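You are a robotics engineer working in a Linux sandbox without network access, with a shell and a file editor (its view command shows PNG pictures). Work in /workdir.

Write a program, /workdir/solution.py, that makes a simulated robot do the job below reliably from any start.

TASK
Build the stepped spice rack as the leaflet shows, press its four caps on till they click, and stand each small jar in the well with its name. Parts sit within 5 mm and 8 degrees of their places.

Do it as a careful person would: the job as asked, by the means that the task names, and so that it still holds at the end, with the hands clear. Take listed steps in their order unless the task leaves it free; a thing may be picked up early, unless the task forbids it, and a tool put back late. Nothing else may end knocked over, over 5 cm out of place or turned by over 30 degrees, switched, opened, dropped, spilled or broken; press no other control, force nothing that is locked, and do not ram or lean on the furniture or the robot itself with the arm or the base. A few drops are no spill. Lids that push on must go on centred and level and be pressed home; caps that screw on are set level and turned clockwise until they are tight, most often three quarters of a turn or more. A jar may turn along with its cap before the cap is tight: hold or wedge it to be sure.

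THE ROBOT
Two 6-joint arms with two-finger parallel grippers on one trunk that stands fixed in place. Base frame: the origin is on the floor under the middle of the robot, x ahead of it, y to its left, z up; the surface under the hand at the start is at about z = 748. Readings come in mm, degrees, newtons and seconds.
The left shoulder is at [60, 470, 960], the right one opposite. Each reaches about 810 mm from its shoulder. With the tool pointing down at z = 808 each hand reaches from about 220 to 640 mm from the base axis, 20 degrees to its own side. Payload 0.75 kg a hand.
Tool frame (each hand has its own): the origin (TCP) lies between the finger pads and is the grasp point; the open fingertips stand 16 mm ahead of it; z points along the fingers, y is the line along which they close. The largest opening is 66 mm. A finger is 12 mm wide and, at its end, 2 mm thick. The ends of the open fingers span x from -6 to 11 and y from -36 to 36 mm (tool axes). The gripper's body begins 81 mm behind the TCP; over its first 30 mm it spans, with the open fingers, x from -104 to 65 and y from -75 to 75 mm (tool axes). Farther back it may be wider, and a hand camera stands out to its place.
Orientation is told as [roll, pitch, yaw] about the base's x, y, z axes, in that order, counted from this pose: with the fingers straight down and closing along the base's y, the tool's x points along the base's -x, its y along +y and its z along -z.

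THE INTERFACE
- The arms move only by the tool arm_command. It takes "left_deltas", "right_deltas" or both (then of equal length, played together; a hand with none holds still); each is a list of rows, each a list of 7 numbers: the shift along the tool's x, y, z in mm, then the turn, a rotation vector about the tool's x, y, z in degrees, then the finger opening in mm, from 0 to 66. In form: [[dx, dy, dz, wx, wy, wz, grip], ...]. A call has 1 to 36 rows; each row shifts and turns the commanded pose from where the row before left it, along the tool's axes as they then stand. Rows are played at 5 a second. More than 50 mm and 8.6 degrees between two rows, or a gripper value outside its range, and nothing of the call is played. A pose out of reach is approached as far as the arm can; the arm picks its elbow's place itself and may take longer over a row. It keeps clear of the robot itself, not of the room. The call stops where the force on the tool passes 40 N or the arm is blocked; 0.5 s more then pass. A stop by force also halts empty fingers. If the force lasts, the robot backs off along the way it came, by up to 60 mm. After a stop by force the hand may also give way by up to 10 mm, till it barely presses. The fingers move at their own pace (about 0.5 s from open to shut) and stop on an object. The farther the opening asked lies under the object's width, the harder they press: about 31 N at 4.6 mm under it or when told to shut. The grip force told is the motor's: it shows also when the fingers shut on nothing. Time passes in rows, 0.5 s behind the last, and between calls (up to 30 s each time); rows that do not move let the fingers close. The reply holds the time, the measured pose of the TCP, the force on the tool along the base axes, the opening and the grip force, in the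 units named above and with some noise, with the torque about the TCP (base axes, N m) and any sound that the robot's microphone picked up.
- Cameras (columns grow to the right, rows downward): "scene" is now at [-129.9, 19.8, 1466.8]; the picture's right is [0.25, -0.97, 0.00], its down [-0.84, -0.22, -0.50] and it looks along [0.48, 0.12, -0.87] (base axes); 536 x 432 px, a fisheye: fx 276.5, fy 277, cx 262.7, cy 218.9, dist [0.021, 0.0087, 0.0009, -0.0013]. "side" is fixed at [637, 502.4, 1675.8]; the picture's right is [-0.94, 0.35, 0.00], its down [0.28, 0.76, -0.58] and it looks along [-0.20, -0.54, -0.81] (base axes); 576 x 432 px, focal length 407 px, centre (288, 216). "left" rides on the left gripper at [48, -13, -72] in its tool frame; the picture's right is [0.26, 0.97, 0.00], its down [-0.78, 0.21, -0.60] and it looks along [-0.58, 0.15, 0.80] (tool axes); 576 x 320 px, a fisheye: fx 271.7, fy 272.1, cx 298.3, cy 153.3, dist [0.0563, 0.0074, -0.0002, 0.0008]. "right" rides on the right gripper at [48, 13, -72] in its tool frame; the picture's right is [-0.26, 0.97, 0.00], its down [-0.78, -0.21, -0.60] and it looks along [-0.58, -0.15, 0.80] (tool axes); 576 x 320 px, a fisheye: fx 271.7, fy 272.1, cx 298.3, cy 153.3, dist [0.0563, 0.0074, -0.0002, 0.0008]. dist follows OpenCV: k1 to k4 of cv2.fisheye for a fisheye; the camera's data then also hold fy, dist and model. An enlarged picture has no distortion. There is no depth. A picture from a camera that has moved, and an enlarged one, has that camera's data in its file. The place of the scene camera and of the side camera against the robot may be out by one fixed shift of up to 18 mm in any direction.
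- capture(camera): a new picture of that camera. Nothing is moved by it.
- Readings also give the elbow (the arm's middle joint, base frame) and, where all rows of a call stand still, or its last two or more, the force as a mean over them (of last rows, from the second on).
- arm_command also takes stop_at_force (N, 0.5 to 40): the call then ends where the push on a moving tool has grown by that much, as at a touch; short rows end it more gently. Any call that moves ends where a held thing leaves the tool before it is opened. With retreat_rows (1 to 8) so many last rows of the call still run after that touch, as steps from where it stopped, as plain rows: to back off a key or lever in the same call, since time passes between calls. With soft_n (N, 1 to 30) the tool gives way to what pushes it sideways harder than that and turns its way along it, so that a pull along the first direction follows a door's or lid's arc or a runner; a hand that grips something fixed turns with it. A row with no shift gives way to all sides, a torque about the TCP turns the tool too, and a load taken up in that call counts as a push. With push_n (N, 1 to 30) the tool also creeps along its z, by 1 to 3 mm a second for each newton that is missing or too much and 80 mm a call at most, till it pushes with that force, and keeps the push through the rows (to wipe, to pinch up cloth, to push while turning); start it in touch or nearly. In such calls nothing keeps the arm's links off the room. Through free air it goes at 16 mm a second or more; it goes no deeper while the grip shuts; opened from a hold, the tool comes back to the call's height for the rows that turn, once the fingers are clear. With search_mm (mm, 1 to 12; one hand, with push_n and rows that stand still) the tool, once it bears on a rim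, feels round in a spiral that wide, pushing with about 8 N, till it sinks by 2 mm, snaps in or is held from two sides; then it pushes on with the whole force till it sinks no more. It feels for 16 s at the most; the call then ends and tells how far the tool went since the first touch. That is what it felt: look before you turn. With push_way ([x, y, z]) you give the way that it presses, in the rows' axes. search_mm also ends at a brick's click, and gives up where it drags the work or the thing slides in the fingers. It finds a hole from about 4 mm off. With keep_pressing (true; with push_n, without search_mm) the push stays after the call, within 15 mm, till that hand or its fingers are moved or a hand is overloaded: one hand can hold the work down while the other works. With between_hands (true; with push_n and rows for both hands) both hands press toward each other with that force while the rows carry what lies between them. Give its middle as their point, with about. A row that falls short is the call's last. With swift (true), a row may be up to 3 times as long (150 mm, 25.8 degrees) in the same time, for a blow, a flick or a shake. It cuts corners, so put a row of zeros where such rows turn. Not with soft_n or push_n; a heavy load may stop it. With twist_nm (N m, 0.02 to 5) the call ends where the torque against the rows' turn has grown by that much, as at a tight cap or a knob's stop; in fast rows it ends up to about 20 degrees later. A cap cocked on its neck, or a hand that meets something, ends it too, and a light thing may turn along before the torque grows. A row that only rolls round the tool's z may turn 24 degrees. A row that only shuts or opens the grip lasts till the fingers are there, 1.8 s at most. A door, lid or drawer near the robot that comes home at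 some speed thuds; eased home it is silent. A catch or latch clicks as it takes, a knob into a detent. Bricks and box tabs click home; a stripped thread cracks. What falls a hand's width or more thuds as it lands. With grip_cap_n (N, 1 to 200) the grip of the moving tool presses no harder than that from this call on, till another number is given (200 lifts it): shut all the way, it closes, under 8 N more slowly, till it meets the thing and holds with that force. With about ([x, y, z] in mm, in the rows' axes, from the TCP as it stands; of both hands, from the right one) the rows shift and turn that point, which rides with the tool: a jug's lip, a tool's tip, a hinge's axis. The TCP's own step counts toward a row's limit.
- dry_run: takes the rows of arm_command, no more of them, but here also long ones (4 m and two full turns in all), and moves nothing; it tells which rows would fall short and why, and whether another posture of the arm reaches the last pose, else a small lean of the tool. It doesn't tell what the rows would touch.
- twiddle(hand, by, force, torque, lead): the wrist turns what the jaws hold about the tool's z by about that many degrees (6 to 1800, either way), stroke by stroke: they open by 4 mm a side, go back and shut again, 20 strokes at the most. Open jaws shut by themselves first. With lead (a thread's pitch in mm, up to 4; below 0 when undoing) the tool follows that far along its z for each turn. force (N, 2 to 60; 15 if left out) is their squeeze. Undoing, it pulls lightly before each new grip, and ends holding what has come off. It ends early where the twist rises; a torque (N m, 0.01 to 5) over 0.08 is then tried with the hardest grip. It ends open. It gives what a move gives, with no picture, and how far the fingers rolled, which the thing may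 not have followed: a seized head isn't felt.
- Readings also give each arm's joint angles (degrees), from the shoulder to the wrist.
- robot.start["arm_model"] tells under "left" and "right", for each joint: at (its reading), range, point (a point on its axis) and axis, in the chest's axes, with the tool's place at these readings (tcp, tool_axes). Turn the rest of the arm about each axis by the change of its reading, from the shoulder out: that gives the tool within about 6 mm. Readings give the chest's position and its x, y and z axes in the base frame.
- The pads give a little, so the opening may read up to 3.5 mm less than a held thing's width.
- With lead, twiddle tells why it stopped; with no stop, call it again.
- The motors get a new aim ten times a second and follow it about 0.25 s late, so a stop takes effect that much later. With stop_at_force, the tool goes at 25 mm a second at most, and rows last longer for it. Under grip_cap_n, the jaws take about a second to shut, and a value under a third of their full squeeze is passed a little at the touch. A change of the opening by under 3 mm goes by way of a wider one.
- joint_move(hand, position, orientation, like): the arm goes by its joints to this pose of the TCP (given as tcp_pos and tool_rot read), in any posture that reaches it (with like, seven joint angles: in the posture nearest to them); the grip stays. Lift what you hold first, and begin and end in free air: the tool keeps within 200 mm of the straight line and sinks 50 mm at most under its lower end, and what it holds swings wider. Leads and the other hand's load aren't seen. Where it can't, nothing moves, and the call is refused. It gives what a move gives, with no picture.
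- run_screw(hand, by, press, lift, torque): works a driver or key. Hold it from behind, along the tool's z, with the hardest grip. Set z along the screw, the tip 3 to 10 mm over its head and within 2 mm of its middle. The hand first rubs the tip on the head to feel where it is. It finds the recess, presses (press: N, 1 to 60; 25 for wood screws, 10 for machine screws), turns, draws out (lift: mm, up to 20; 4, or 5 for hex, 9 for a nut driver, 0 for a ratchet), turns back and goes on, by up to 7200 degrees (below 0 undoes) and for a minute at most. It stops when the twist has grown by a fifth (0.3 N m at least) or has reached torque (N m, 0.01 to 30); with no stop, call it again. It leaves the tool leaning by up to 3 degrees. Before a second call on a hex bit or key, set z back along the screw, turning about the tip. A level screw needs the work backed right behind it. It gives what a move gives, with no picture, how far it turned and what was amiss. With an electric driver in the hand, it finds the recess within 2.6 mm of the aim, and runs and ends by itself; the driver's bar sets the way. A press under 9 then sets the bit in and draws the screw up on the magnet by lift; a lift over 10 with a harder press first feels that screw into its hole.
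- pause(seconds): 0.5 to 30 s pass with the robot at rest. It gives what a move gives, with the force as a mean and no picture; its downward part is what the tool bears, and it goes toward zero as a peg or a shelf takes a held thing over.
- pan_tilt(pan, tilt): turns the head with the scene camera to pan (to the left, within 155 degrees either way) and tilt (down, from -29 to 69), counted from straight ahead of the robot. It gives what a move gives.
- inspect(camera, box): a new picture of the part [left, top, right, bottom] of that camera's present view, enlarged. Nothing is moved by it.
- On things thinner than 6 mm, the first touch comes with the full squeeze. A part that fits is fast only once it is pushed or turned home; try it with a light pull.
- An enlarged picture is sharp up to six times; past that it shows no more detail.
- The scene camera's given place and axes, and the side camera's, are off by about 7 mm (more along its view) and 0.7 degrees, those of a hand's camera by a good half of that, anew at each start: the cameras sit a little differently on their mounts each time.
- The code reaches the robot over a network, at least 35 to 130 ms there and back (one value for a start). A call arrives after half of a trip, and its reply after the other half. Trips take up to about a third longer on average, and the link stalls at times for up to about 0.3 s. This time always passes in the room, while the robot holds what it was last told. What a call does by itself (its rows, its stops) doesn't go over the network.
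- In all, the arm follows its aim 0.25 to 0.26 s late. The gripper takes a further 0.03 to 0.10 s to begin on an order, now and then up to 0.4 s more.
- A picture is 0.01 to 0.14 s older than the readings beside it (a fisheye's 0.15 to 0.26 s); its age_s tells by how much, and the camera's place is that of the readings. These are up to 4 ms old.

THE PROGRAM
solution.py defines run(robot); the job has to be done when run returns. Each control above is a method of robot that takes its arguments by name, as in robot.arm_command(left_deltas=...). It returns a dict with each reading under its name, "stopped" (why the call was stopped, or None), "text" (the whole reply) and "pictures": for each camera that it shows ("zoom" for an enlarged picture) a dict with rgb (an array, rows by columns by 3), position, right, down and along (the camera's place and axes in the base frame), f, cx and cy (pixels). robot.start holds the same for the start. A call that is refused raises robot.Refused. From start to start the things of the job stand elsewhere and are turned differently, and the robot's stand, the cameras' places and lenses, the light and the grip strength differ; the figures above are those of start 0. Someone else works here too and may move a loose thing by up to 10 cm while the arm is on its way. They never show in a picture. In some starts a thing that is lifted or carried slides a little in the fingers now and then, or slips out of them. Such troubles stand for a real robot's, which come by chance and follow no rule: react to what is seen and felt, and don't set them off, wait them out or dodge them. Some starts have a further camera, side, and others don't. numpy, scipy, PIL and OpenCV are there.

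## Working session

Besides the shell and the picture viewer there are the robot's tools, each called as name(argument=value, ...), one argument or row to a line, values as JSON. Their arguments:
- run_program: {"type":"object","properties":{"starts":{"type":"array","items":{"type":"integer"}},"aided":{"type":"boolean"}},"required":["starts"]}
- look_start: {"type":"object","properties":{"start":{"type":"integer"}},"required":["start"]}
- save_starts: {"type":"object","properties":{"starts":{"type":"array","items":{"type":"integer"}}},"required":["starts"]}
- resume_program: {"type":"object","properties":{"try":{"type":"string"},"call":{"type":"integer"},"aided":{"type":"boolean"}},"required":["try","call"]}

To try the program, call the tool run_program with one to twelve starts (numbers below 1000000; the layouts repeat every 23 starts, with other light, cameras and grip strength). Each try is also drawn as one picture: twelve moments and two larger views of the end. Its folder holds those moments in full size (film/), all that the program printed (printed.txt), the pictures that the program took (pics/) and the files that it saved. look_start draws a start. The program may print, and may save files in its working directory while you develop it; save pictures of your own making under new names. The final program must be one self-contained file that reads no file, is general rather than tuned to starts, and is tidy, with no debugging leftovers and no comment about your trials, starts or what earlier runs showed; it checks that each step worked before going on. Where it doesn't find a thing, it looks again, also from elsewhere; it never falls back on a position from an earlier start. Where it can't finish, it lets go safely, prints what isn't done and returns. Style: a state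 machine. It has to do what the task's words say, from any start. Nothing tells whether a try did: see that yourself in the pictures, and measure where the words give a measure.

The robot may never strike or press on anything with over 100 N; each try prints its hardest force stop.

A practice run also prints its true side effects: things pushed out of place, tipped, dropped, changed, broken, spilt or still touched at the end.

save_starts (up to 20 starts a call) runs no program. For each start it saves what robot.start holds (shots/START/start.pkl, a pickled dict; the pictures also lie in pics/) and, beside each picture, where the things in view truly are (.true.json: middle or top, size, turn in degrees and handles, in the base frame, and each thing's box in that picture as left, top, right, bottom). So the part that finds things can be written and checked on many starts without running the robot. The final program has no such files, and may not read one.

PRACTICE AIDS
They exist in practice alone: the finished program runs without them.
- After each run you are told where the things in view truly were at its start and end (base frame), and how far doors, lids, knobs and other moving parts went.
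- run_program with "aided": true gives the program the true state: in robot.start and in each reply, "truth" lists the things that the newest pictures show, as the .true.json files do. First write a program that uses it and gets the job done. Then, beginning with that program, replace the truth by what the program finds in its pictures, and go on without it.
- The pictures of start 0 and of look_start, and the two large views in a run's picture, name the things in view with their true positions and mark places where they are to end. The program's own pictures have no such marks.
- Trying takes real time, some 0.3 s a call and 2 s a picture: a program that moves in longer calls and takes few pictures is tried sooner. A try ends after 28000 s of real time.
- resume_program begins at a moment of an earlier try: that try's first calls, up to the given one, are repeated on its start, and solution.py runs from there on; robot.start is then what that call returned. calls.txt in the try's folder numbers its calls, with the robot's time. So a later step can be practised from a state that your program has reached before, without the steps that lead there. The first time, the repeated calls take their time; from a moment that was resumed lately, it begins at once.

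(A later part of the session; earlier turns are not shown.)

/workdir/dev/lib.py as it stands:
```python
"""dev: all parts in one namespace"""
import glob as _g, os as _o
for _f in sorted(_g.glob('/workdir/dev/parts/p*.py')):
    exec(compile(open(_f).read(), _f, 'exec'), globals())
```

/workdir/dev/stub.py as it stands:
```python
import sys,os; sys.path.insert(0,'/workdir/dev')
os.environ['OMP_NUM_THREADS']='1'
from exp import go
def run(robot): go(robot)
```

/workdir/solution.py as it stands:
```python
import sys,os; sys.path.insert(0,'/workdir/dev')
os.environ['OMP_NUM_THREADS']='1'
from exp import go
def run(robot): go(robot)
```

```bash
cd /workdir; cat dev/exp.py; cat dev/lg.sh; cat dev/parts/p90_machine.py
```

```text
"""dev helpers for experiments"""
from viz import *
import lib,time,os
START=int(os.getcwd().split('start')[-1]) if 'start' in os.getcwd() else 0
if 'start' in os.getcwd(): LOGFILE[0]=open('log.txt','w')
def truth(r):
    t=r.get('truth') or []; return t['things'] if isinstance(t,dict) else t
N=[0]
def shown(self,fit):
    N[0]+=1; cv2.imwrite('fit%03d.jpg'%N[0],np.hstack([np.pad(i,((0,(536 if len(fit.views)>1 else len(i))-len(i)),(0,0),(0,0))) for i in [draw(v,fit.bodies) for v in fit.views]]))
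    f=lambda t:'('+' '.join('%.1f'%x for x in t).replace('-0.0','0').replace('0.0','0')+')'
    log('   look %d sup %.2f %d'%(N[0],*fit.support()),*['| cam '+f(u.twist) if isinstance(u.members[0],View) else '| %s %.2f %d w%.2f %s'%(u.members[0].name,*fit.support(*u.members),fit.weakest(u),f(u.twist)) for u in fit.unknowns if len(u.members)>1 or not isinstance(u.members[0],View)])
World.shown=shown
def rel(A,B):
    D=inverse(A)@B; return np.r_[D[:3,3],rotation_vector(D[:3,:3])]
CUR=[None,0]
class Replay:
    '''offline robot: plays back the replies of a run (or only its pictures)'''
    Refused=KeyError
    def __init__(s,run):
        s.dir='/workdir/runs/'+run; s.R={}; s.start=None
        import glob
        ns=[int(l.split()[0]) for l in open(s.dir+'/calls.txt') if 'capture' in l or 'inspect' in l]
        ps=sorted(glob.glob(s.dir+'/pics/*.png'),key=lambda p:int(p.split('/')[-1].split('_')[0])); s.P=dict(zip(ns[::-1],ps[::-1]))
        try:
            o=open(s.dir+'/replies.pkl','rb')
            while True: n,k,kw,r=pickle.load(o); s.R[n]=k,r
        except (EOFError,FileNotFoundError): pass
    def __getattr__(s,k):
        import glob,json
        def f(**kw):
            n=CUR[1]; k0,r=s.R.get(n,(k,{'text':'','pictures':{}}))
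            assert k0==k,(n,k0,k)
            for p in [s.P[n]] if n in s.P else []:
                c=p[:-4].split('_')[-1]
                if c not in r['pictures']:
                    j=json.load(open(p[:-4]+'.json')); r['pictures'][c]=j
                r['pictures'][c]['rgb']=cv2.imread(p)[:,:,::-1]
            return r
        return f
def replay(run,call):
    import sys
    sys.modules['__main__'].Refused=KeyError; os.chdir('/workdir/v'); LOGFILE[0]=sys.stdout; attach(Replay(run)); World.PICTURE_DELAY=0
    return load('%s/ckpt_%d.pkl'%(run,call))
class Proxy:
    def __getattr__(s,k):
        if k.startswith('__'): raise AttributeError(k)
        v=getattr(CUR[0],k)
        if k in('start','Refused'): return v
        def f(*a,**kw):
            CUR[1]+=1; r=v(*a,**kw)
            if not isinstance(CUR[0],Replay):
                with open('replies.pkl','ab') as o: pickle.dump((CUR[1],k,kw,{**r,'pictures':{c:{a:b for a,b in p.items() if a!='rgb'} for c,p in r.get('pictures',{}).items()}}),o)
            if r.get('stopped'): log('   STOP',k,r['stopped'])
            for line in r['text'].split('\n'):
                if 'sound' in line.lower() or 'heard' in line.lower(): log('   TEXT',line[:200])
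            return r
        return f
def attach(robot): CUR[0]=robot; return Proxy()
def save(X,tag,quiet=False): pickle.dump((X,CUR[1],N[0]),open('ckpt_%s.pkl'%tag,'wb'))
def load(path):
    X,CUR[1],N[0]=pickle.load(open('/workdir/runs/'+path,'rb'))
    for p in X[0].world.parts: p.shape=SHAPES[p.kind]
    return X
def _gs(self):
    d=dict(self.__dict__); d.pop('tone',None); d.pop('reply',None); return d
def _ss(self,d):
    self.__dict__.update(d); self.tone=cv2.GaussianBlur(self.rgb.astype(np.float32)+24.0,(0,0),0.7)
View.__getstate__=_gs; View.__setstate__=_ss
T0=time.time()
def checkpoint(self,state):
    t=self.world.arms[0].reply.get('time_s',0),self.world.arms[1].reply.get('time_s',0)
    if state.__name__ in ('choose','recover','search'):
        save((self,state.__name__),str(CUR[1]),quiet=True)
    log('[%s call %d t %.0f cpu %.0f real %.0f]'%(state.__name__,CUR[1],max(t),time.process_time(),time.time()-T0))
    if STOP[0] and STOP[0](self,state.__name__): raise SystemExit
STOP=[None]
Builder.checkpoint=checkpoint
def go(robot,ckpt=None,stop=None):
    robot=attach(robot); cv2.setNumThreads(1); STOP[0]=stop
    if ckpt:
        B,name=load(ckpt); B.tries.clear()
    else: B,name=Builder(robot),'survey'
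    try: B.run(getattr(B,name))
    except SystemExit: pass
    except Exception:
        import traceback; log(traceback.format_exc()); print(traceback.format_exc()[-300:])
#!/bin/bash
# short log: lg.sh run_start [from-pattern]
sed -n "/${2:-^front}/,\$p" /workdir/runs/$1/log.txt | grep -vE '^   look|^      rival|^     near|^\[(fetch|carry|release|choose|press)|  width' | cut -c1-200
# ----------------------------------------------------------------------------------------------
# The state machine
# ----------------------------------------------------------------------------------------------

class Builder:
    """Each state does one piece of the work, checks it, and returns the state that follows."""

    LOOKOUTS = ((30, 60), (-60, 130), (-90, 20), (-70, 290), (80, 300), (-60, 450), (100, 450),
                (170, 300))
    PULLS = (0.0, 20.0, 30.0, 41.0)
    PRESSING = (8.0, 14.0, 20.0, 26.0)

    def __init__(self, robot):
        self.world = World(robot)
        self.seats = leaflet_seats()
        self.site = self.seat = self.part = self.transfer = self.socket = None
        self.tries = collections.Counter()
        self.pressed, self.sited = {}, False

    def run(self, state):
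        while state:
            self.checkpoint(state)  # DEV
            try:
                state = state()
            except Bumped:
                log("  BUMPED", __import__("sys").exc_info()[1])
                state = self.recover

    def checkpoint(self, state):  # DEV
        pass  # DEV

    def again(self, what, limit):
        """Counts a try at something for the present seat; false once there have been too many."""
        self.tries[self.seat, what] += 1
        return self.tries[self.seat, what] <= limit

    @property
    def arm(self):
        return self.transfer.arm

    def lookouts(self, arm):
        spots = [(x, y * arm.side, 0) for x, y in self.LOOKOUTS]
        return place(self.world.one("board").frame, spots)

    # Finding things

    def survey(self):
        """Finds the parts with the head camera, and calibrates both arms against them."""
        world = self.world
        if not self.again("survey", 3):
            return self.finish
        tiles = world.survey()
        if tiles is None or world.missing("plinth"):
            return self.survey
        views = [view for arm in world.arms for view in world.calibrate(arm, self.lookouts(arm))]
        world.review(tiles, views)
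        if any(world.missing(kind) for kind in STOCK):
            world.sift(views, tiles + views)
        if not (world.find_front(tiles) or world.find_front(views)):
            return self.survey
        log("missing", {k: world.missing(k) for k in STOCK if world.missing(k)})
        return self.choose

    def search(self):
        """Finds the rack and the missing parts with the head camera, then from over the bench."""
        world = self.world
        if not self.again("search", 8):
            return self.finish
        world.park()
        tiles = world.screened(world.head.tiles())
        world.follow_rack(tiles)
        world.discover(tiles)
        for arm in world.arms:
            for spot in self.lookouts(arm):
                if not self.seat or self.candidates():
                    return self.choose
                views = world.calibrate(arm, [spot])
                world.sift(views, views + tiles)
        return self.choose

    def candidates(self):
        """The loose parts for the present seat; one that is already at the seat goes first."""
        parts = [part for part in self.world.loose() if part.name == self.seat.name]
        return [part for part in parts if length(part.position - self.goal[:3, 3]) < 30.0] or parts

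    @property
    def goal(self):
        return self.world.one("plinth").frame @ self.seat.frame

    # Setting the plinth within reach

    def best_site(self):
        """Where, at most a few centimetres nearer, the seats still empty are easiest to reach."""
        world, costs = self.world, {}
        plinth, board = world.one("plinth"), world.one("board")
        for pull in self.PULLS:
            frame = shifted(plinth.frame, (-pull, 0.0, 0.0))
            if pull and Terrain([board]).gap(frame[None], body_points(plinth.shape), 4.0)[0] < -5.0:
                break
            built = world.obstacles(*world.rack(), *world.loose()) + [Part("plinth", frame)]
            costs[pull] = 4.0 * (pull > 0.0) + pull / 20.0
            for seat in self.seats:
                part = Part(seat.kind, frame @ seat.frame)
                if seat.part is None:
                    transfer = Planner(world.arms, part, built).easiest([part.frame])
                    costs[pull] += transfer.cost if transfer else 40.0
                built.append(part)
        log("site", np.round(plinth.position), {k: round(float(v)) for k, v in costs.items()})
        return plinth.position - (min(costs, key=costs.get), 0.0, 0.0)

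    def draw_near(self):
        """Slides the plinth to its site, with a hand on each of the two sides."""
        world, plinth = self.world, self.world.one("plinth")
        self.site = self.best_site() if self.site is None else self.site
        way = self.site - plinth.position
        sides = sorted(world.rack()[1:], key=lambda side: -side.position[1])
        passed = [Part(part.kind, shifted(part.frame, -share * way))
                  for part in world.loose() for share in (0.5, 1.0)]
        self.sited = length(way) < 5.0 or not self.again("draw", 8)
        if self.sited:
            return self.choose
        ground = Terrain([Part("plinth", shifted(plinth.frame, way))], floor=0.0)
        for part in world.loose():
            if ground.level(place(part.frame, body_points(part.shape)), 10.0).any():
                return self.move_aside(part, [Body(Shape().box((-150, -190, 0), (150, 190, 20)),
                                                   plinth.frame)])
        holds = [Planner([arm], side, world.obstacles(side) + passed).easiest([side.frame])
                 for arm, side in zip(world.arms, sides)]
        self.sited = not all(holds)
        if self.sited:
            return self.choose
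        log("DRAW", way, [(hold.cost, hold.grasp.tool[:3, 3].round()) for hold in holds])
        for hold, side in zip(holds, sides):
            arm, tool = hold.arm, side.frame @ hold.grasp.tool
            opening, rise = self.clearances(side, tool, hold.grasp.width)
            world.move(arm, arm.lifted(tool, rise), opening)
            fit = world.look(arm, [rack_doubt(world.rack())])
            if not fit or fit.doubted:
                return self.recover
            arm.column(side.frame @ hold.grasp.tool, rise, 0.0)
        self.pull(self.site - plinth.position)
        log("  left to go", self.site - plinth.position, yaw_of(plinth.frame))
        return self.draw_near

    def pull(self, way):
        """Both hands shut on the rack, slide it and let go; then it is found anew."""
        world = self.world
        openings, starts = ([getattr(arm, name) for arm in world.arms] for name in ("opening", "tool"))
        for arm in world.arms:
            arm.grip(0.0)
        paths = [arm.path([shifted(tool, share * way) for share in np.linspace(0.0, 1.0, 12)])
                 for arm, tool in zip(world.arms, starts)]
        send({arm: arm.rows(arm.aims(path, 3.0 * unit(way) - 1.5 * UP))
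              for arm, path in zip(world.arms, paths)})
        gone = np.mean([(arm.tool - tool)[:3, 3] for arm, tool in zip(world.arms, starts)], axis=0)
        log("  drawn", [((arm.tool - tool)[:3, 3].round(1), arm.width) for arm, tool in zip(world.arms, starts)])
        restore({part: shifted(part.frame, gone * (1, 1, 0)) for part in world.rack()})
        for arm, opening in zip(world.arms, openings):
            arm.grip(opening)
        for arm in world.arms:
            arm.column(arm.tool, 0.0, 35.0)
        world.park()
        world.follow_rack(world.screened([world.head.zoom(world.one("plinth"), 60.0)]))

    # Bringing a part

    def choose(self):
        """Takes the next step of the leaflet and plans how a part gets there."""
        world = self.world
        self.seat = next((seat for seat in self.seats if seat.part is None), None)
        if self.seat and self.seat.kind == "shelf" and not self.sited:
            return self.draw_near
        if self.unclicked():
            return self.press
        if self.seat is None:
            return self.inspect
        if not self.candidates():
            return self.search
        routes = [(route, part) for part in self.candidates() if (route := self.route(part))]
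        if not routes:
            return self.make_way
        route, self.part = min(routes, key=lambda entry: entry[0][0].cost)
        self.transfer = route[0]
        log("STEP", self.seat.words, "cost %.1f" % route[0].cost, [(t.arm.hand, *np.round(t.end[:2, 3]).tolist()) for t in route], "grasp", np.round(self.transfer.grasp.tool[:3, 3]), "tilt %.0f" % (180 - lean_of(route[-1].end @ route[-1].grasp.tool)))
        return self.fetch

    def route(self, part):
        """The transfers that take a part to the present seat, if possible in a hold not yet tried."""
        fresh = [grasp for grasp in GRASPS[part.kind] if self.tries[self.seat, grasp] < 3]
        arms, others = self.world.arms, self.world.obstacles(part)
        route = Planner(arms, part, others, fresh).route(self.goal)
        if not route and fresh != GRASPS[part.kind]:
            route = Planner(arms, part, others).route(self.goal)
        return route

    def make_way(self):
        """Finds the neighbour that leaves the hand no room at a part or at its seat."""
        world, wanted = self.world, self.candidates()[0]
        ends = [wanted, Body(wanted.shape, self.goal)]
        nearest = sorted((part for part in world.loose() if part is not wanted), key=lambda part: min(
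            end.shape.distance(place(inverse(end.frame), [part.middle]))[0] for end in ends))[:5]
        for count, part in enumerate(nearest, 1):
            others = world.obstacles(wanted, *nearest[:count])
            if Planner(world.arms, wanted, others).route(self.goal):
                low, high = wanted.shape.bounds()
                room = Shape().box(low - 90.0, high + 90.0)
                return self.move_aside(part, [Body(room, end.frame) for end in ends])
        world.parts.remove(wanted)
        return self.search

    def move_aside(self, part, reserved):
        route = Planner(self.world.arms, part, self.world.obstacles(part)).route(None, reserved)
        if not route:
            self.world.parts.remove(part)
            return self.search
        self.part, self.transfer = part, route[0]
        log("ASIDE", part.name, np.round(part.position), [(t.arm.hand, *np.round(t.end[:2, 3]).tolist()) for t in route])
        return self.fetch

    def clearances(self, part, tool, width):
        """The opening with which to come at a part, and the rise at which the fingers are over it."""
        opening = Terrain(self.world.obstacles(part)).opening(tool, width)
        rises = np.arange(25.0, 120.0, 5.0)
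        tools = np.array([shifted(tool, rise * UP) for rise in rises])
        return opening, rises[np.argmax(Terrain([part]).finger_gap(tools, opening, 14.0) > 10.0)]

    def fetch(self):
        """Goes to the part, makes sure that it is still there, and takes it."""
        world, arm, part, grasp = self.world, self.arm, self.part, self.transfer.grasp
        if not self.again("fetch", 16):
            return self.finish
        part.frame = self.transfer.start
        tool = part.frame @ grasp.tool
        opening, rise = self.clearances(part, tool, grasp.width)
        world.transit(arm, arm.lifted(tool, rise), opening)
        rivals = part.lookalikes(self.tries[self.seat, "fetch"] > 2 or not part.upright)
        fit = world.look(arm, [part.resting_doubt()], None if part.round else part, rivals)
        if not fit or fit.doubted:
            return self.lose
        if world.refresh(fit.views[:1], world.neighbours(part, tool[:3, 3])):
            return self.search
        if length(part.position - self.transfer.start[:3, 3]) > 6.0:
            return self.choose
        tool = part.frame @ grasp.tool
        arm.column(tool, rise, 0.0)
        fit = world.look(arm, [part.doubt((1.0, 1.0, 0.3), (0.0, 0.0, 0.7))])
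        if not fit or fit.doubted:
            arm.column(tool, 0.0, rise)
            return self.lose
        tool = part.frame @ grasp.tool
        log("  before closing", twist_between(np.eye(4), inverse(tool) @ arm.tool))
        if length(twist_between(tool, arm.tool)[:3]) > 2.0:
            arm.slide([tool] * 2)
        offset = twist_between(np.eye(4), inverse(tool) @ arm.tool)
        arm.grip(0.0)
        log("  width", arm.width)
        if not -5.0 < arm.width - grasp.width < 2.5:
            arm.grip(opening)
            arm.column(tool, 0.0, rise)
            return self.lose
        arm.held = part
        arm.grasp = grasp.tool @ nudged(np.eye(4), offset * (1, 0, 1, 0, 1, 0))
        arm.column(arm.tool, 0.0, 30.0)
        return self.carry

    def lose(self):
        """The part is not where it was thought to be."""
        self.world.parts.remove(self.part)
        return self.search

    def holding(self):
        return self.arm.width > self.transfer.grasp.width - 6.0

    def weigh_up(self, doubts=(), rivals=(), head=False):
        """Measures how the part sits in the fingers; false if that cannot be seen."""
        arm, part = self.arm, self.part
        part.frame = arm.load
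        axes = rotation((0, 0, yaw_of(arm.tool @ flat_pose(0, 0, 0, 90)) - 90.0))
        shift = (0.7, 1.5, 1.5) if part.round else (1.7, 1.2, 1.7)
        doubt = part.doubt(shift, (1.0, 2.5, 1.0), pose(place(arm.tool, FINGERTIP), axes))
        slid = [shifted(part.frame, -depth * UP) for depth in (5.0, 10.0, 15.0, 21.0)]
        swung = [nudged(part.frame, np.r_[0, 0, 0, angle * arm.tool[:3, 1]], doubt[2])
                 for angle in (-9.0, -4.5, 4.5, 9.0)]
        fit = self.world.look(arm, [doubt, *doubts], part if head or not part.round else None,
                              [*rivals, *slid, *swung, *part.lookalikes()])
        return bool(fit) and not any(group in fit.doubted for group in ([part], self.world.rack()))

    def carry(self):
        """Takes the part to over its seat, or puts it down where it can be taken anew."""
        world, arm, part, end = self.world, self.arm, self.part, self.transfer.end
        if self.transfer.final:
            self.socket = Socket(self.seat, world.rack(), inverse(self.goal) @ end)
            world.transit(arm, arm.lifted(self.socket.approach(12.0) @ arm.grasp, 13.0))
            return self.insert
        world.transit(arm, arm.lifted(end @ arm.grasp, 25.0))
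        if not self.weigh_up() and not self.holding():
            return self.recover
        arm.column(end @ arm.grasp, 25.0, -1.0)
        self.let_go(shifted(end, (arm.load - end)[:3, 3] * (1, 1, 0)))
        fit = world.look(arm, [part.resting_doubt()])
        return self.choose if fit and not fit.doubted else self.lose

    def let_go(self, frame):
        arm, part = self.arm, self.part
        tool, part.frame = arm.tool, frame
        arm.grip(Terrain(self.world.obstacles(part)).opening(tool, self.transfer.grasp.width))
        arm.held = None
        arm.column(tool, 0.0, 35.0)

    # Mounting it

    def insert(self):
        """Lines the part up over its seat by sight, works it in, and sees whether it went in."""
        arm, part, socket, joint = self.arm, self.part, self.socket, self.socket.joint
        self.tries.update([(self.seat, "insert"), (self.seat, self.transfer.grasp)])
        attempt = self.tries[self.seat, "insert"]
        head = attempt > 1 and part.kind != "cap"
        if not self.again(self.transfer, 6):
            return self.recover
        if not self.weigh_up(socket.doubts(), head=head):
            if not self.holding() or not self.again((self.transfer, "unseen"), 2):
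                return self.recover
            arm.go(shifted(arm.tool, 6.0 * UP))
            return self.insert
        ways = [socket.way_in(first, attempt) for first in range(socket.count)]
        first = int(np.argmin([arm.effort(way[0] @ arm.grasp, place(socket.plinth.frame, foot))
                               for way, foot in zip(ways, self.seat.feet)]))
        hover, *way = ways[first]
        if part.kind == "shelf" and socket.miss(arm.load)[:, 2].max() > joint.entry + 15.0:
            arm.go(socket.approach(11.0) @ arm.grasp)
        for _ in range(3):
            arm.go(hover @ arm.grasp)
            error = socket.miss(arm.load) - socket.miss(hover)
            log("  hover miss", first, error.round(1).tolist())
            if np.abs(error[first, :2]).max() < 0.9:
                break
        arm.slide([frame @ arm.grasp for frame in way])
        felt = arm.load
        log("  felt", socket.miss(felt).round(1).tolist())
        seen = self.weigh_up(socket.doubts(), socket.rivals(joint.tried), head)
        log("  IN?", seen, socket.miss(arm.load).round(1).tolist())
        signs = [arm.load] * seen + [felt] * part.round
        if not (self.holding() and signs
                and all(socket.holds(frame, joint.stuck - 2.8) for frame in signs)):
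            arm.slide([frame @ arm.grasp for frame in socket.way_out(arm.load)])
            return self.insert
        if joint.tried:
            heights = np.linspace(joint.tried, -1.5, round(joint.tried / 3) + 2)[1:]
            arm.slide([socket.over(height) @ arm.grasp for height in heights])
            log("  sunk", socket.miss(arm.load).round(1).tolist())
        self.let_go(socket.over(0.0))
        return self.check

    def check(self):
        """Sees whether the part stays in its seat; a doubtful sight is checked from elsewhere."""
        world, arm, part, socket = self.world, self.arm, self.part, self.socket
        sightings = []
        for number, view in enumerate(range(part.kind == "side", 4)):
            part.frame = socket.over(0.0)
            if view and not world.visit(arm, part.middle, view, socket.broadside):
                break
            play = part.doubt(*((2.5, 3.0) if number > 1 else (1.2, 0.9)))
            fit = world.look(arm, [play, *socket.doubts()], part if view or not part.round else None,
                             socket.rivals(0.0)[1:])
            if fit and [part] not in fit.doubted:
                log("  STAYS", socket.miss(part.frame).round(1).tolist())
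                if socket.holds(part.frame, socket.joint.home):
                    self.seat.part, part.seated = part, self.seat.frame @ socket.spin
                    return self.choose
                sightings.append(part.frame)
                if len(sightings) == 2:
                    break
        if not sightings:
            return self.lose
        part.frame = sightings[-1]
        return self.choose

    def unclicked(self):
        """Seats of caps not yet pressed, or pressed before one was heard to come off."""
        sounds = self.world.robot.sounds
        seats = [seat for seat in self.seats if seat.kind == "cap" and seat.part]
        owing = sounds["snap"] - sounds["pop"] < len(seats)
        return [seat for seat in seats if seat.part not in self.pressed
                or (owing and self.pressed[seat.part] < sounds["pop"])]

    def press(self):
        """Presses a cap with shut fingertips, harder and harder, until it clicks."""
        world, sounds, seat = self.world, self.world.robot.sounds, self.unclicked()[-1]
        cap, socket = seat.part, Socket(seat, world.rack(), np.eye(4))
        self.transfer = world.touch([place(socket.over(0.0), CAP_HEIGHT * UP)], cap)
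        if not self.transfer or not self.again(("press", seat), 6):
            return self.finish
        log("PRESS", seat.words, self.arm.hand, "%.1f" % self.transfer.cost, dict(sounds))
        arm, tool = self.arm, self.transfer.start @ self.transfer.grasp.tool
        touch = inverse(socket.over(0.0)) @ tool
        world.transit(arm, arm.lifted(tool, 25.0), 0.0)
        fit = world.look(arm, socket.doubts())
        if not fit or world.rack() in fit.doubted:
            return self.recover
        tool, snaps = socket.over(0.0) @ touch, sounds["snap"]
        arm.go(shifted(tool, 10.0 * UP))
        arm.column(tool, 10.0, 0.0)
        for force in self.PRESSING:
            arm.lean(tool, -force * UP)
            height = (arm.tool - tool)[2, 3]
            log("  press", force, (arm.tool - tool)[:3, 3], arm.force)
            if sounds["snap"] > snaps or height < -6.0:
                break
        arm.relax()
        arm.column(tool, 0.0, 30.0)
        if sounds["snap"] > snaps or -6.0 < height < 4.5:
            self.pressed[cap] = sounds["pop"]
            return self.choose
        self.seat, self.part, self.socket = seat, cap, socket
        seat.part = cap.seated = None
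        self.pressed.pop(cap, None)
        cap.frame = socket.over(height)
        return self.check if height < 0.0 else self.choose

    # Troubles, and the end

    def recover(self):
        """Backs off after something unforeseen; a part still held is put down to be taken anew."""
        world = self.world
        if not self.again("recover", 8):
            return self.finish
        for arm in world.arms:
            if not arm.parked:
                arm.relax()
                if arm.held and not self.holding():
                    world.parts.remove(arm.held)
                    arm.held = None
                if not arm.held and arm.width > arm.opening + 3.0:
                    arm.grip(min(arm.width + 8.0, FULL_OPENING))
                arm.column(arm.tool, 0.0, 30.0)
        if not world.rack():
            return self.survey
        if not any(arm.held for arm in world.arms):
            return self.search
        arm, part = self.arm, self.part
        if world.follow_rack(world.screened([world.head.zoom(world.one("plinth"), 100.0)])):
            return self.carry
        planner = Planner([arm], part, world.obstacles(part),
                          [Grasp(arm.grasp, self.transfer.grasp.width, 0.0)])
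        transfer = planner.put_down()
        if not transfer:
            return self.finish
        self.transfer = transfer
        return self.carry

    def inspect(self):
        """With the hands out of the way, sees that every jar still stands in its well."""
        world = self.world
        world.park()
        views = world.screened([world.head.zoom(world.one("plinth"), 30.0)])
        world.follow_rack(views)
        gone = world.refresh(views, [seat.part for seat in self.seats if seat.kind == "jar"])
        for seat in self.seats:
            if seat.part in gone:
                seat.part = None
        return self.choose if gone else self.finish

    def finish(self):
        """Lets go of anything still held, takes the hands away, and tells what is not done."""
        world = self.world
        with contextlib.suppress(Bumped):
            if any(arm.held for arm in world.arms):
                arm, terrain = self.arm, Terrain(world.obstacles(self.part))
                drop = world.clearance(arm, terrain, arm.q[None], 0.0, arm.width)
                arm.column(shifted(arm.tool, -max(drop, 0.0) * UP), max(drop, 0.0), 0.0)
                self.let_go(arm.load)
            world.park()
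        undone = [seat.words for seat in self.seats if seat.part is None]
        undone += ["click of the " + seat.words for seat in self.unclicked()]
        print("Not done: " + ", ".join(undone) if undone else "The rack is built and filled.")


def run(robot):
    builder = Builder(robot)
    builder.run(builder.survey)
```

```bash
cd /workdir; cp dev/stub.py solution.py; rm -rf dev/parts_026; cp -r dev/parts dev/parts_026; df -h /workdir | tail -1; du -sh runs; free -m
```

```text
/dev/vda        252G  4.1G   78G   5% /
2.3G	runs
               total        used        free      shared  buff/cache   available
Mem:            3984         319        3398          13         494        3665
Swap:              0           0           0
```

run_program(
  starts=[46,48,51,62,65,37,38,30],
)

```text
start 46: the program ran to its end; ended at 1089 s after 497 calls; force stops 0; side effects: none; picture: runs/026_start46/film.png
truly, at the start (base frame, mm): spice rack plinth middle [550.0, -60.0, 770.0], turned -90.0 degrees; stepped side middle [385.0, 30.0, 822.0], turned 180.0 degrees; stepped side middle [385.0, -150.0, 822.0], turned 180.0 degrees; small salt jar middle [710.0, -348.0, 783.0], turned -72.0 degrees; small paprika jar middle [345.0, -324.0, 795.0], turned -6.0 degrees; small dill jar middle [337.0, -137.0, 795.0], turned -169.0 degrees; small turmeric jar middle [550.0, -280.0, 795.0], turned -81.0 degrees; small pepper jar middle [681.0, -483.0, 783.0], turned -95.0 degrees; light jar shelf middle [490.0, 210.0, 767.0], turned 0.0 degrees; small cinnamon jar middle [598.0, -538.0, 768.0], turned -180.0 degrees; small poppy jar middle [505.0, -534.0, 783.0], turned 42.0 degrees; small curry jar middle [472.0, -296.0, 795.0], turned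 -166.0 degrees; small sumac jar middle [326.0, -439.0, 795.0], turned 131.0 degrees; small rose jar middle [515.0, -393.0, 795.0], turned 163.0 degrees; dark jar shelf middle [537.0, 336.0, 767.0], turned -11.0 degrees; notched rail middle [490.0, 143.0, 770.0], turned 0.0 degrees
truly, at the end (base frame, mm): spice rack plinth middle [512.0, -59.0, 770.0], turned -90.0 degrees; stepped side middle [512.0, 86.0, 830.0], turned -90.0 degrees; stepped side middle [511.0, -204.0, 830.0], turned -90.0 degrees; small salt jar middle [472.0, 44.0, 840.0], turned -32.0 degrees; small paprika jar middle [471.0, -8.0, 840.0], turned -56.0 degrees; small dill jar middle [470.0, -60.0, 840.0], turned -129.0 degrees; small turmeric jar middle [469.0, -111.0, 840.0], turned -130.0 degrees; small pepper jar middle [471.0, -161.0, 840.0], turned -95.0 degrees; light jar shelf middle [470.0, -59.0, 805.0], turned -90.0 degrees; small cinnamon jar middle [532.0, 42.0, 888.0], turned -138.0 degrees; small poppy jar middle [533.0, -6.0, 888.0], turned 63.0 degrees; small curry jar middle [534.0, -57.0, 888.0], turned -166.0 degrees; small sumac jar middle [533.0, -109.0, 888.0], turned 61.0 degrees; small rose jar middle [533.0, -161.0, 888.0], turned 163.0 degrees; dark jar shelf middle [533.0, -58.0, 853.0], turned -90.0 degrees; notched rail middle [575.0, -59.0, 883.0], turned -90.0 degrees
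The rack is built and filled.

start 48: the program ran to its end; ended at 1348 s after 581 calls; force stops 0; side effects: none; picture: runs/026_start48/film.png
truly, at the start (base frame, mm): spice rack plinth middle [550.0, 40.0, 770.0], turned -90.0 degrees; stepped side middle [385.0, 130.0, 822.0], turned -180.0 degrees; stepped side middle [385.0, -50.0, 822.0], turned -180.0 degrees; small salt jar middle [425.0, -61.0, 795.0], turned -4.0 degrees; small paprika jar middle [550.0, -367.0, 795.0], turned 48.0 degrees; small dill jar middle [352.0, -386.0, 795.0], turned -44.0 degrees; small turmeric jar middle [328.0, -57.0, 795.0], turned 80.0 degrees; small pepper jar middle [621.0, -253.0, 795.0], turned -135.0 degrees; light jar shelf middle [490.0, 310.0, 767.0], turned 0.0 degrees; small cinnamon jar middle [701.0, -255.0, 783.0], turned -94.0 degrees; small poppy jar middle [715.0, -337.0, 783.0], turned 120.0 degrees; small curry jar middle [425.0, -302.0, 795.0], turned -86.0 degrees; small sumac jar middle [638.0, -180.0, 795.0], turned 139.0 degrees; small rose jar middle [509.0, -450.0, 783.0], turned 159.0 degrees; dark jar shelf middle [527.0, 481.0, 765.0], turned 6.0 degrees; notched rail middle [490.0, 243.0, 770.0], turned 0.0 degrees
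truly, at the end (base frame, mm): spice rack plinth middle [510.0, 43.0, 770.0], turned -89.0 degrees; stepped side middle [507.0, 188.0, 830.0], turned -89.0 degrees; stepped side middle [515.0, -102.0, 830.0], turned -89.0 degrees; small salt jar middle [466.0, 144.0, 840.0], turned 178.0 degrees; small paprika jar middle [469.0, 95.0, 840.0], turned 60.0 degrees; small dill jar middle [470.0, 44.0, 840.0], turned -92.0 degrees; small turmeric jar middle [471.0, -9.0, 840.0], turned 141.0 degrees; small pepper jar middle [471.0, -59.0, 840.0], turned -133.0 degrees; light jar shelf middle [469.0, 43.0, 805.0], turned -89.0 degrees; small cinnamon jar middle [530.0, 147.0, 888.0], turned 167.0 degrees; small poppy jar middle [531.0, 94.0, 888.0], turned 53.0 degrees; small curry jar middle [534.0, 45.0, 888.0], turned -94.0 degrees; small sumac jar middle [535.0, -6.0, 888.0], turned 161.0 degrees; small rose jar middle [536.0, -58.0, 888.0], turned 131.0 degrees; dark jar shelf middle [532.0, 44.0, 853.0], turned -88.0 degrees; notched rail middle [574.0, 45.0, 883.0], turned -88.0 degrees
The rack is built and filled.

start 51: the program ran to its end; ended at 754 s after 335 calls; force stops 0; side effects: none; picture: runs/026_start51/film.png
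truly, at the start (base frame, mm): spice rack plinth middle [550.0, 40.0, 770.0], turned -90.0 degrees; stepped side middle [385.0, 130.0, 822.0], turned -180.0 degrees; stepped side middle [385.0, -50.0, 822.0], turned -180.0 degrees; small salt jar middle [623.0, -313.0, 795.0], turned -23.0 degrees; small paprika jar middle [410.0, -218.0, 795.0], turned 178.0 degrees; small dill jar middle [413.0, -342.0, 795.0], turned -163.0 degrees; small turmeric jar middle [508.0, -415.0, 783.0], turned -135.0 degrees; small pepper jar middle [386.0, -438.0, 783.0], turned -122.0 degrees; light jar shelf middle [490.0, 310.0, 767.0], turned 0.0 degrees; small cinnamon jar middle [577.0, -169.0, 795.0], turned 129.0 degrees; small poppy jar middle [611.0, -246.0, 795.0], turned 126.0 degrees; small curry jar middle [577.0, -435.0, 783.0], turned 160.0 degrees; small sumac jar middle [483.0, -323.0, 795.0], turned -64.0 degrees; small rose jar middle [724.0, -404.0, 768.0], turned 77.0 degrees; dark jar shelf middle [526.0, 396.0, 767.0], turned 6.0 degrees; notched rail middle [490.0, 243.0, 770.0], turned 0.0 degrees
truly, at the end (base frame, mm): spice rack plinth middle [511.0, 41.0, 770.0], turned -90.0 degrees; stepped side middle [511.0, 186.0, 830.0], turned -90.0 degrees; stepped side middle [512.0, -104.0, 830.0], turned -90.0 degrees; small salt jar middle [540.0, -320.0, 795.0], turned -42.0 degrees; small paprika jar middle [410.0, -218.0, 795.0], turned 178.0 degrees; small dill jar middle [413.0, -342.0, 795.0], turned -163.0 degrees; small turmeric jar middle [508.0, -415.0, 783.0], turned -135.0 degrees; small pepper jar middle [386.0, -438.0, 783.0], turned -122.0 degrees; light jar shelf middle [470.0, 41.0, 805.0], turned -90.0 degrees; small cinnamon jar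 middle [499.0, -193.0, 795.0], turned 116.0 degrees; small poppy jar middle [611.0, -246.0, 795.0], turned 126.0 degrees; small curry jar middle [577.0, -435.0, 783.0], turned 160.0 degrees; small sumac jar middle [483.0, -323.0, 795.0], turned -64.0 degrees; small rose jar middle [724.0, -404.0, 768.0], turned 77.0 degrees; dark jar shelf middle [533.0, 41.0, 853.0], turned -90.0 degrees; notched rail middle [568.0, 43.0, 887.0], turned -94.0 degrees
Not done: rail, rose jar, sumac jar, curry jar, poppy jar, cinnamon jar, pepper jar, turmeric jar, dill jar, paprika jar, salt jar, click of the left cap of the light shelf, click of the right cap of the light shelf, click of the left cap of the dark shelf, click of the right cap of the dark shelf

start 62: the program ran to its end; ended at 486 s after 212 calls; force stops 9, the hardest at 54 N; side effects: none; picture: runs/026_start62/film.png
truly, at the start (base frame, mm): spice rack plinth middle [600.0, 40.0, 770.0], turned -90.0 degrees; stepped side middle [435.0, 130.0, 822.0], turned -180.0 degrees; stepped side middle [435.0, -50.0, 822.0], turned -180.0 degrees; small salt jar middle [476.0, -185.0, 795.0], turned 118.0 degrees; small paprika jar middle [606.0, -427.0, 783.0], turned 134.0 degrees; small dill jar middle [516.0, -312.0, 795.0], turned -76.0 degrees; small turmeric jar middle [644.0, -228.0, 795.0], turned 1.0 degrees; small pepper jar middle [584.0, -314.0, 795.0], turned -84.0 degrees; light jar shelf middle [540.0, 310.0, 767.0], turned 0.0 degrees; small cinnamon jar middle [745.0, -235.0, 783.0], turned -35.0 degrees; small poppy jar middle [372.0, -438.0, 783.0], turned -121.0 degrees; small curry jar middle [509.0, -373.0, 795.0], turned 96.0 degrees; small sumac jar middle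 [701.0, -386.0, 795.0], turned -20.0 degrees; small rose jar middle [536.0, -435.0, 783.0], turned -151.0 degrees; dark jar shelf middle [540.0, 400.0, 767.0], turned 0.0 degrees; notched rail middle [540.0, 243.0, 770.0], turned 0.0 degrees
truly, at the end (base frame, mm): spice rack plinth middle [554.0, 225.0, 770.0], turned -66.0 degrees; stepped side middle [495.0, 357.0, 830.0], turned -66.0 degrees; stepped side middle [614.0, 92.0, 830.0], turned -66.0 degrees; small salt jar middle [476.0, -185.0, 795.0], turned 118.0 degrees; small paprika jar middle [606.0, -427.0, 783.0], turned 134.0 degrees; small dill jar middle [516.0, -312.0, 795.0], turned -76.0 degrees; small turmeric jar middle [644.0, -228.0, 795.0], turned 1.0 degrees; small pepper jar middle [584.0, -314.0, 795.0], turned -84.0 degrees; light jar shelf middle [517.0, 208.0, 805.0], turned -66.0 degrees; small cinnamon jar middle [745.0, -235.0, 783.0], turned -35.0 degrees; small poppy jar middle [372.0, -438.0, 783.0], turned -121.0 degrees; small curry jar middle [509.0, -373.0, 795.0], turned 96.0 degrees; small sumac jar middle [701.0, -386.0, 795.0], turned -20.0 degrees; small rose jar middle [536.0, -435.0, 783.0], turned -151.0 degrees; dark jar shelf middle [589.0, 349.0, 801.0], turned 25.0 degrees; notched rail middle [474.0, 373.0, 770.0], turned 24.0 degrees
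Not done: dark shelf, left cap of the light shelf, right cap of the light shelf, left cap of the dark shelf, right cap of the dark shelf, rail, rose jar, sumac jar, curry jar, poppy jar, cinnamon jar, pepper jar, turmeric jar, dill jar, paprika jar, salt jar

start 65: the program ran to its end; ended at 884 s after 441 calls; force stops 0; side effects: none; picture: runs/026_start65/film.png
truly, at the start (base frame, mm): spice rack plinth middle [606.0, 76.0, 770.0], turned -92.0 degrees; stepped side middle [443.0, 171.0, 822.0], turned 178.0 degrees; stepped side middle [438.0, -9.0, 822.0], turned 178.0 degrees; small salt jar middle [462.0, -410.0, 768.0], turned -2.0 degrees; small paprika jar middle [595.0, -422.0, 783.0], turned 116.0 degrees; small dill jar middle [557.0, -148.0, 795.0], turned 115.0 degrees; small turmeric jar middle [533.0, -417.0, 783.0], turned 178.0 degrees; small pepper jar middle [451.0, -285.0, 795.0], turned -142.0 degrees; light jar shelf middle [553.0, 348.0, 767.0], turned -2.0 degrees; small cinnamon jar middle [393.0, -206.0, 795.0], turned -12.0 degrees; small poppy jar middle [671.0, -381.0, 783.0], turned 146.0 degrees; small curry jar middle [534.0, -224.0, 795.0], turned 128.0 degrees; small sumac jar middle [687.0, -235.0, 795.0], turned 2.0 degrees; small rose jar middle [372.0, -137.0, 795.0], turned -9.0 degrees; dark jar shelf middle [581.0, 502.0, 767.0], turned -171.0 degrees; notched rail middle [551.0, 281.0, 770.0], turned -2.0 degrees
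truly, at the end (base frame, mm): spice rack plinth middle [567.0, 77.0, 770.0], turned -91.0 degrees; stepped side middle [570.0, 221.0, 830.0], turned -91.0 degrees; stepped side middle [564.0, -68.0, 830.0], turned -91.0 degrees; small salt jar middle [462.0, -410.0, 768.0], turned -2.0 degrees; small paprika jar middle [595.0, -422.0, 783.0], turned 116.0 degrees; small dill jar middle [557.0, -148.0, 795.0], turned 115.0 degrees; small turmeric jar middle [533.0, -417.0, 783.0], turned 178.0 degrees; small pepper jar middle [451.0, -285.0, 795.0], turned -142.0 degrees; light jar shelf middle [524.0, 78.0, 805.0], turned -91.0 degrees; small cinnamon jar middle [393.0, -206.0, 795.0], turned -12.0 degrees; small poppy jar middle [671.0, -381.0, 783.0], turned 146.0 degrees; small curry jar middle [534.0, -224.0, 795.0], turned 128.0 degrees; small sumac jar middle [687.0, -235.0, 795.0], turned 2.0 degrees; small rose jar middle [264.0, -187.0, 20.0], turned -71.0 degrees; dark jar shelf middle [588.0, 76.0, 853.0], turned -91.0 degrees; notched rail middle [537.0, 292.0, 770.0], turned 30.0 degrees
Not done: rail, rose jar, sumac jar, curry jar, poppy jar, cinnamon jar, pepper jar, turmeric jar, dill jar, paprika jar, salt jar

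start 37: the program ran to its end; ended at 1611 s after 712 calls; force stops 0; side effects: none; picture: runs/026_start37/film.png
truly, at the start (base frame, mm): spice rack plinth middle [591.0, 95.0, 770.0], turned -90.0 degrees; stepped side middle [426.0, 184.0, 822.0], turned -180.0 degrees; stepped side middle [427.0, 4.0, 822.0], turned -180.0 degrees; small salt jar middle [727.0, -296.0, 783.0], turned 106.0 degrees; small paprika jar middle [401.0, -321.0, 795.0], turned -135.0 degrees; small dill jar middle [499.0, -382.0, 783.0], turned -5.0 degrees; small turmeric jar middle [544.0, -113.0, 795.0], turned 131.0 degrees; small pepper jar middle [541.0, -192.0, 795.0], turned 100.0 degrees; light jar shelf middle [530.0, 364.0, 767.0], turned 0.0 degrees; small cinnamon jar middle [635.0, -123.0, 795.0], turned 117.0 degrees; small poppy jar middle [584.0, -269.0, 795.0], turned 139.0 degrees; small curry jar middle [511.0, -272.0, 795.0], turned -52.0 degrees; small sumac jar middle [586.0, -392.0, 783.0], turned 128.0 degrees; small rose jar middle [761.0, -189.0, 783.0], turned 91.0 degrees; dark jar shelf middle [607.0, 518.0, 767.0], turned 155.0 degrees; notched rail middle [530.0, 297.0, 770.0], turned 0.0 degrees
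truly, at the end (base frame, mm): spice rack plinth middle [554.0, 94.0, 770.0], turned -89.0 degrees; stepped side middle [553.0, 238.0, 830.0], turned -89.0 degrees; stepped side middle [556.0, -52.0, 830.0], turned -89.0 degrees; small salt jar middle [514.0, 194.0, 840.0], turned 96.0 degrees; small paprika jar middle [514.0, 144.0, 840.0], turned -135.0 degrees; small dill jar middle [515.0, 93.0, 840.0], turned 5.0 degrees; small turmeric jar middle [513.0, 41.0, 840.0], turned -169.0 degrees; small pepper jar middle [516.0, -8.0, 840.0], turned 130.0 degrees; light jar shelf middle [513.0, 93.0, 805.0], turned -89.0 degrees; small cinnamon jar middle [577.0, 194.0, 888.0], turned 57.0 degrees; small poppy jar middle [577.0, 143.0, 888.0], turned 120.0 degrees; small curry jar middle [578.0, 93.0, 888.0], turned -53.0 degrees; small sumac jar middle [578.0, 42.0, 888.0], turned 89.0 degrees; small rose jar middle [578.0, -10.0, 888.0], turned 141.0 degrees; dark jar shelf middle [576.0, 93.0, 853.0], turned -89.0 degrees; notched rail middle [619.0, 94.0, 883.0], turned -89.0 degrees
The rack is built and filled.

start 38: the program ran to its end; ended at 1173 s after 520 calls; force stops 0; side effects: none; picture: runs/026_start38/film.png
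truly, at the start (base frame, mm): spice rack plinth middle [490.0, 99.0, 770.0], turned 85.0 degrees; stepped side middle [335.0, 180.0, 822.0], turned 180.0 degrees; stepped side middle [335.0, 0.0, 822.0], turned 180.0 degrees; small salt jar middle [641.0, -318.0, 783.0], turned 11.0 degrees; small paprika jar middle [566.0, -362.0, 783.0], turned 136.0 degrees; small dill jar middle [353.0, -126.0, 795.0], turned 2.0 degrees; small turmeric jar middle [672.0, -178.0, 768.0], turned 92.0 degrees; small pepper jar middle [494.0, -297.0, 795.0], turned 101.0 degrees; light jar shelf middle [440.0, 360.0, 767.0], turned 0.0 degrees; small cinnamon jar middle [542.0, -200.0, 795.0], turned 37.0 degrees; small poppy jar middle [490.0, -125.0, 795.0], turned -105.0 degrees; small curry jar middle [395.0, -296.0, 795.0], turned 32.0 degrees; small sumac jar middle [570.0, -278.0, 795.0], turned -81.0 degrees; small rose jar middle [333.0, -373.0, 783.0], turned -179.0 degrees; dark jar shelf middle [511.0, 452.0, 767.0], turned 177.0 degrees; notched rail middle [440.0, 293.0, 770.0], turned 0.0 degrees
truly, at the end (base frame, mm): spice rack plinth middle [472.0, 98.0, 770.0], turned 83.0 degrees; stepped side middle [488.0, 242.0, 830.0], turned 83.0 degrees; stepped side middle [456.0, -46.0, 830.0], turned 83.0 degrees; small salt jar middle [501.0, -7.0, 840.0], turned 55.0 degrees; small paprika jar middle [508.0, 44.0, 840.0], turned -180.0 degrees; small dill jar middle [513.0, 92.0, 840.0], turned -73.0 degrees; small turmeric jar middle [519.0, 143.0, 840.0], turned -102.0 degrees; small pepper jar middle [524.0, 195.0, 840.0], turned 56.0 degrees; light jar shelf middle [514.0, 94.0, 805.0], turned 83.0 degrees; small cinnamon jar middle [439.0, 0.0, 888.0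], turned 81.0 degrees; small poppy jar middle [446.0, 50.0, 888.0], turned -141.0 degrees; small curry jar middle [451.0, 101.0, 888.0], turned 6.0 degrees; small sumac jar middle [457.0, 152.0, 888.0], turned -86.0 degrees; small rose jar middle [463.0, 200.0, 888.0], turned 75.0 degrees; dark jar shelf middle [452.0, 100.0, 853.0], turned 83.0 degrees; notched rail middle [409.0, 106.0, 883.0], turned 84.0 degrees
The rack is built and filled.

start 30: the program ran to its end; ended at 1055 s after 475 calls; force stops 0; side effects: none; picture: runs/026_start30/film.png
truly, at the start (base frame, mm): spice rack plinth middle [550.0, -60.0, 770.0], turned -90.0 degrees; stepped side middle [385.0, 30.0, 822.0], turned -180.0 degrees; stepped side middle [385.0, -150.0, 822.0], turned -180.0 degrees; small salt jar middle [422.0, -279.0, 795.0], turned 177.0 degrees; small paprika jar middle [499.0, -546.0, 783.0], turned -103.0 degrees; small dill jar middle [611.0, -555.0, 768.0], turned -180.0 degrees; small turmeric jar middle [326.0, -170.0, 795.0], turned -91.0 degrees; small pepper jar middle [551.0, -426.0, 795.0], turned -97.0 degrees; light jar shelf middle [490.0, 210.0, 767.0], turned 0.0 degrees; small cinnamon jar middle [709.0, -354.0, 783.0], turned 104.0 degrees; small poppy jar middle [579.0, -295.0, 795.0], turned 120.0 degrees; small curry jar middle [690.0, -419.0, 783.0], turned -128.0 degrees; small sumac jar middle [362.0, -416.0, 795.0], turned 109.0 degrees; small rose jar middle [447.0, -554.0, 768.0], turned -177.0 degrees; dark jar shelf middle [475.0, 385.0, 766.0], turned -150.0 degrees; notched rail middle [490.0, 143.0, 770.0], turned 0.0 degrees
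truly, at the end (base frame, mm): spice rack plinth middle [511.0, -56.0, 770.0], turned -90.0 degrees; stepped side middle [511.0, 90.0, 830.0], turned -90.0 degrees; stepped side middle [513.0, -200.0, 830.0], turned -90.0 degrees; small salt jar middle [471.0, 48.0, 840.0], turned 158.0 degrees; small paprika jar middle [471.0, -4.0, 840.0], turned -73.0 degrees; small dill jar middle [471.0, -54.0, 840.0], turned 164.0 degrees; small turmeric jar middle [472.0, -108.0, 840.0], turned -131.0 degrees; small pepper jar middle [472.0, -158.0, 840.0], turned -98.0 degrees; light jar shelf middle [470.0, -56.0, 805.0], turned -90.0 degrees; small cinnamon jar middle [534.0, 47.0, 888.0], turned 136.0 degrees; small poppy jar middle [535.0, -4.0, 888.0], turned 120.0 degrees; small curry jar middle [535.0, -56.0, 888.0], turned -67.0 degrees; small sumac jar middle [535.0, -105.0, 888.0], turned 70.0 degrees; small rose jar middle [535.0, -157.0, 888.0], turned -2.0 degrees; dark jar shelf middle [534.0, -55.0, 853.0], turned -90.0 degrees; notched rail middle [575.0, -55.0, 883.0], turned -90.0 degrees
The rack is built and filled.
```

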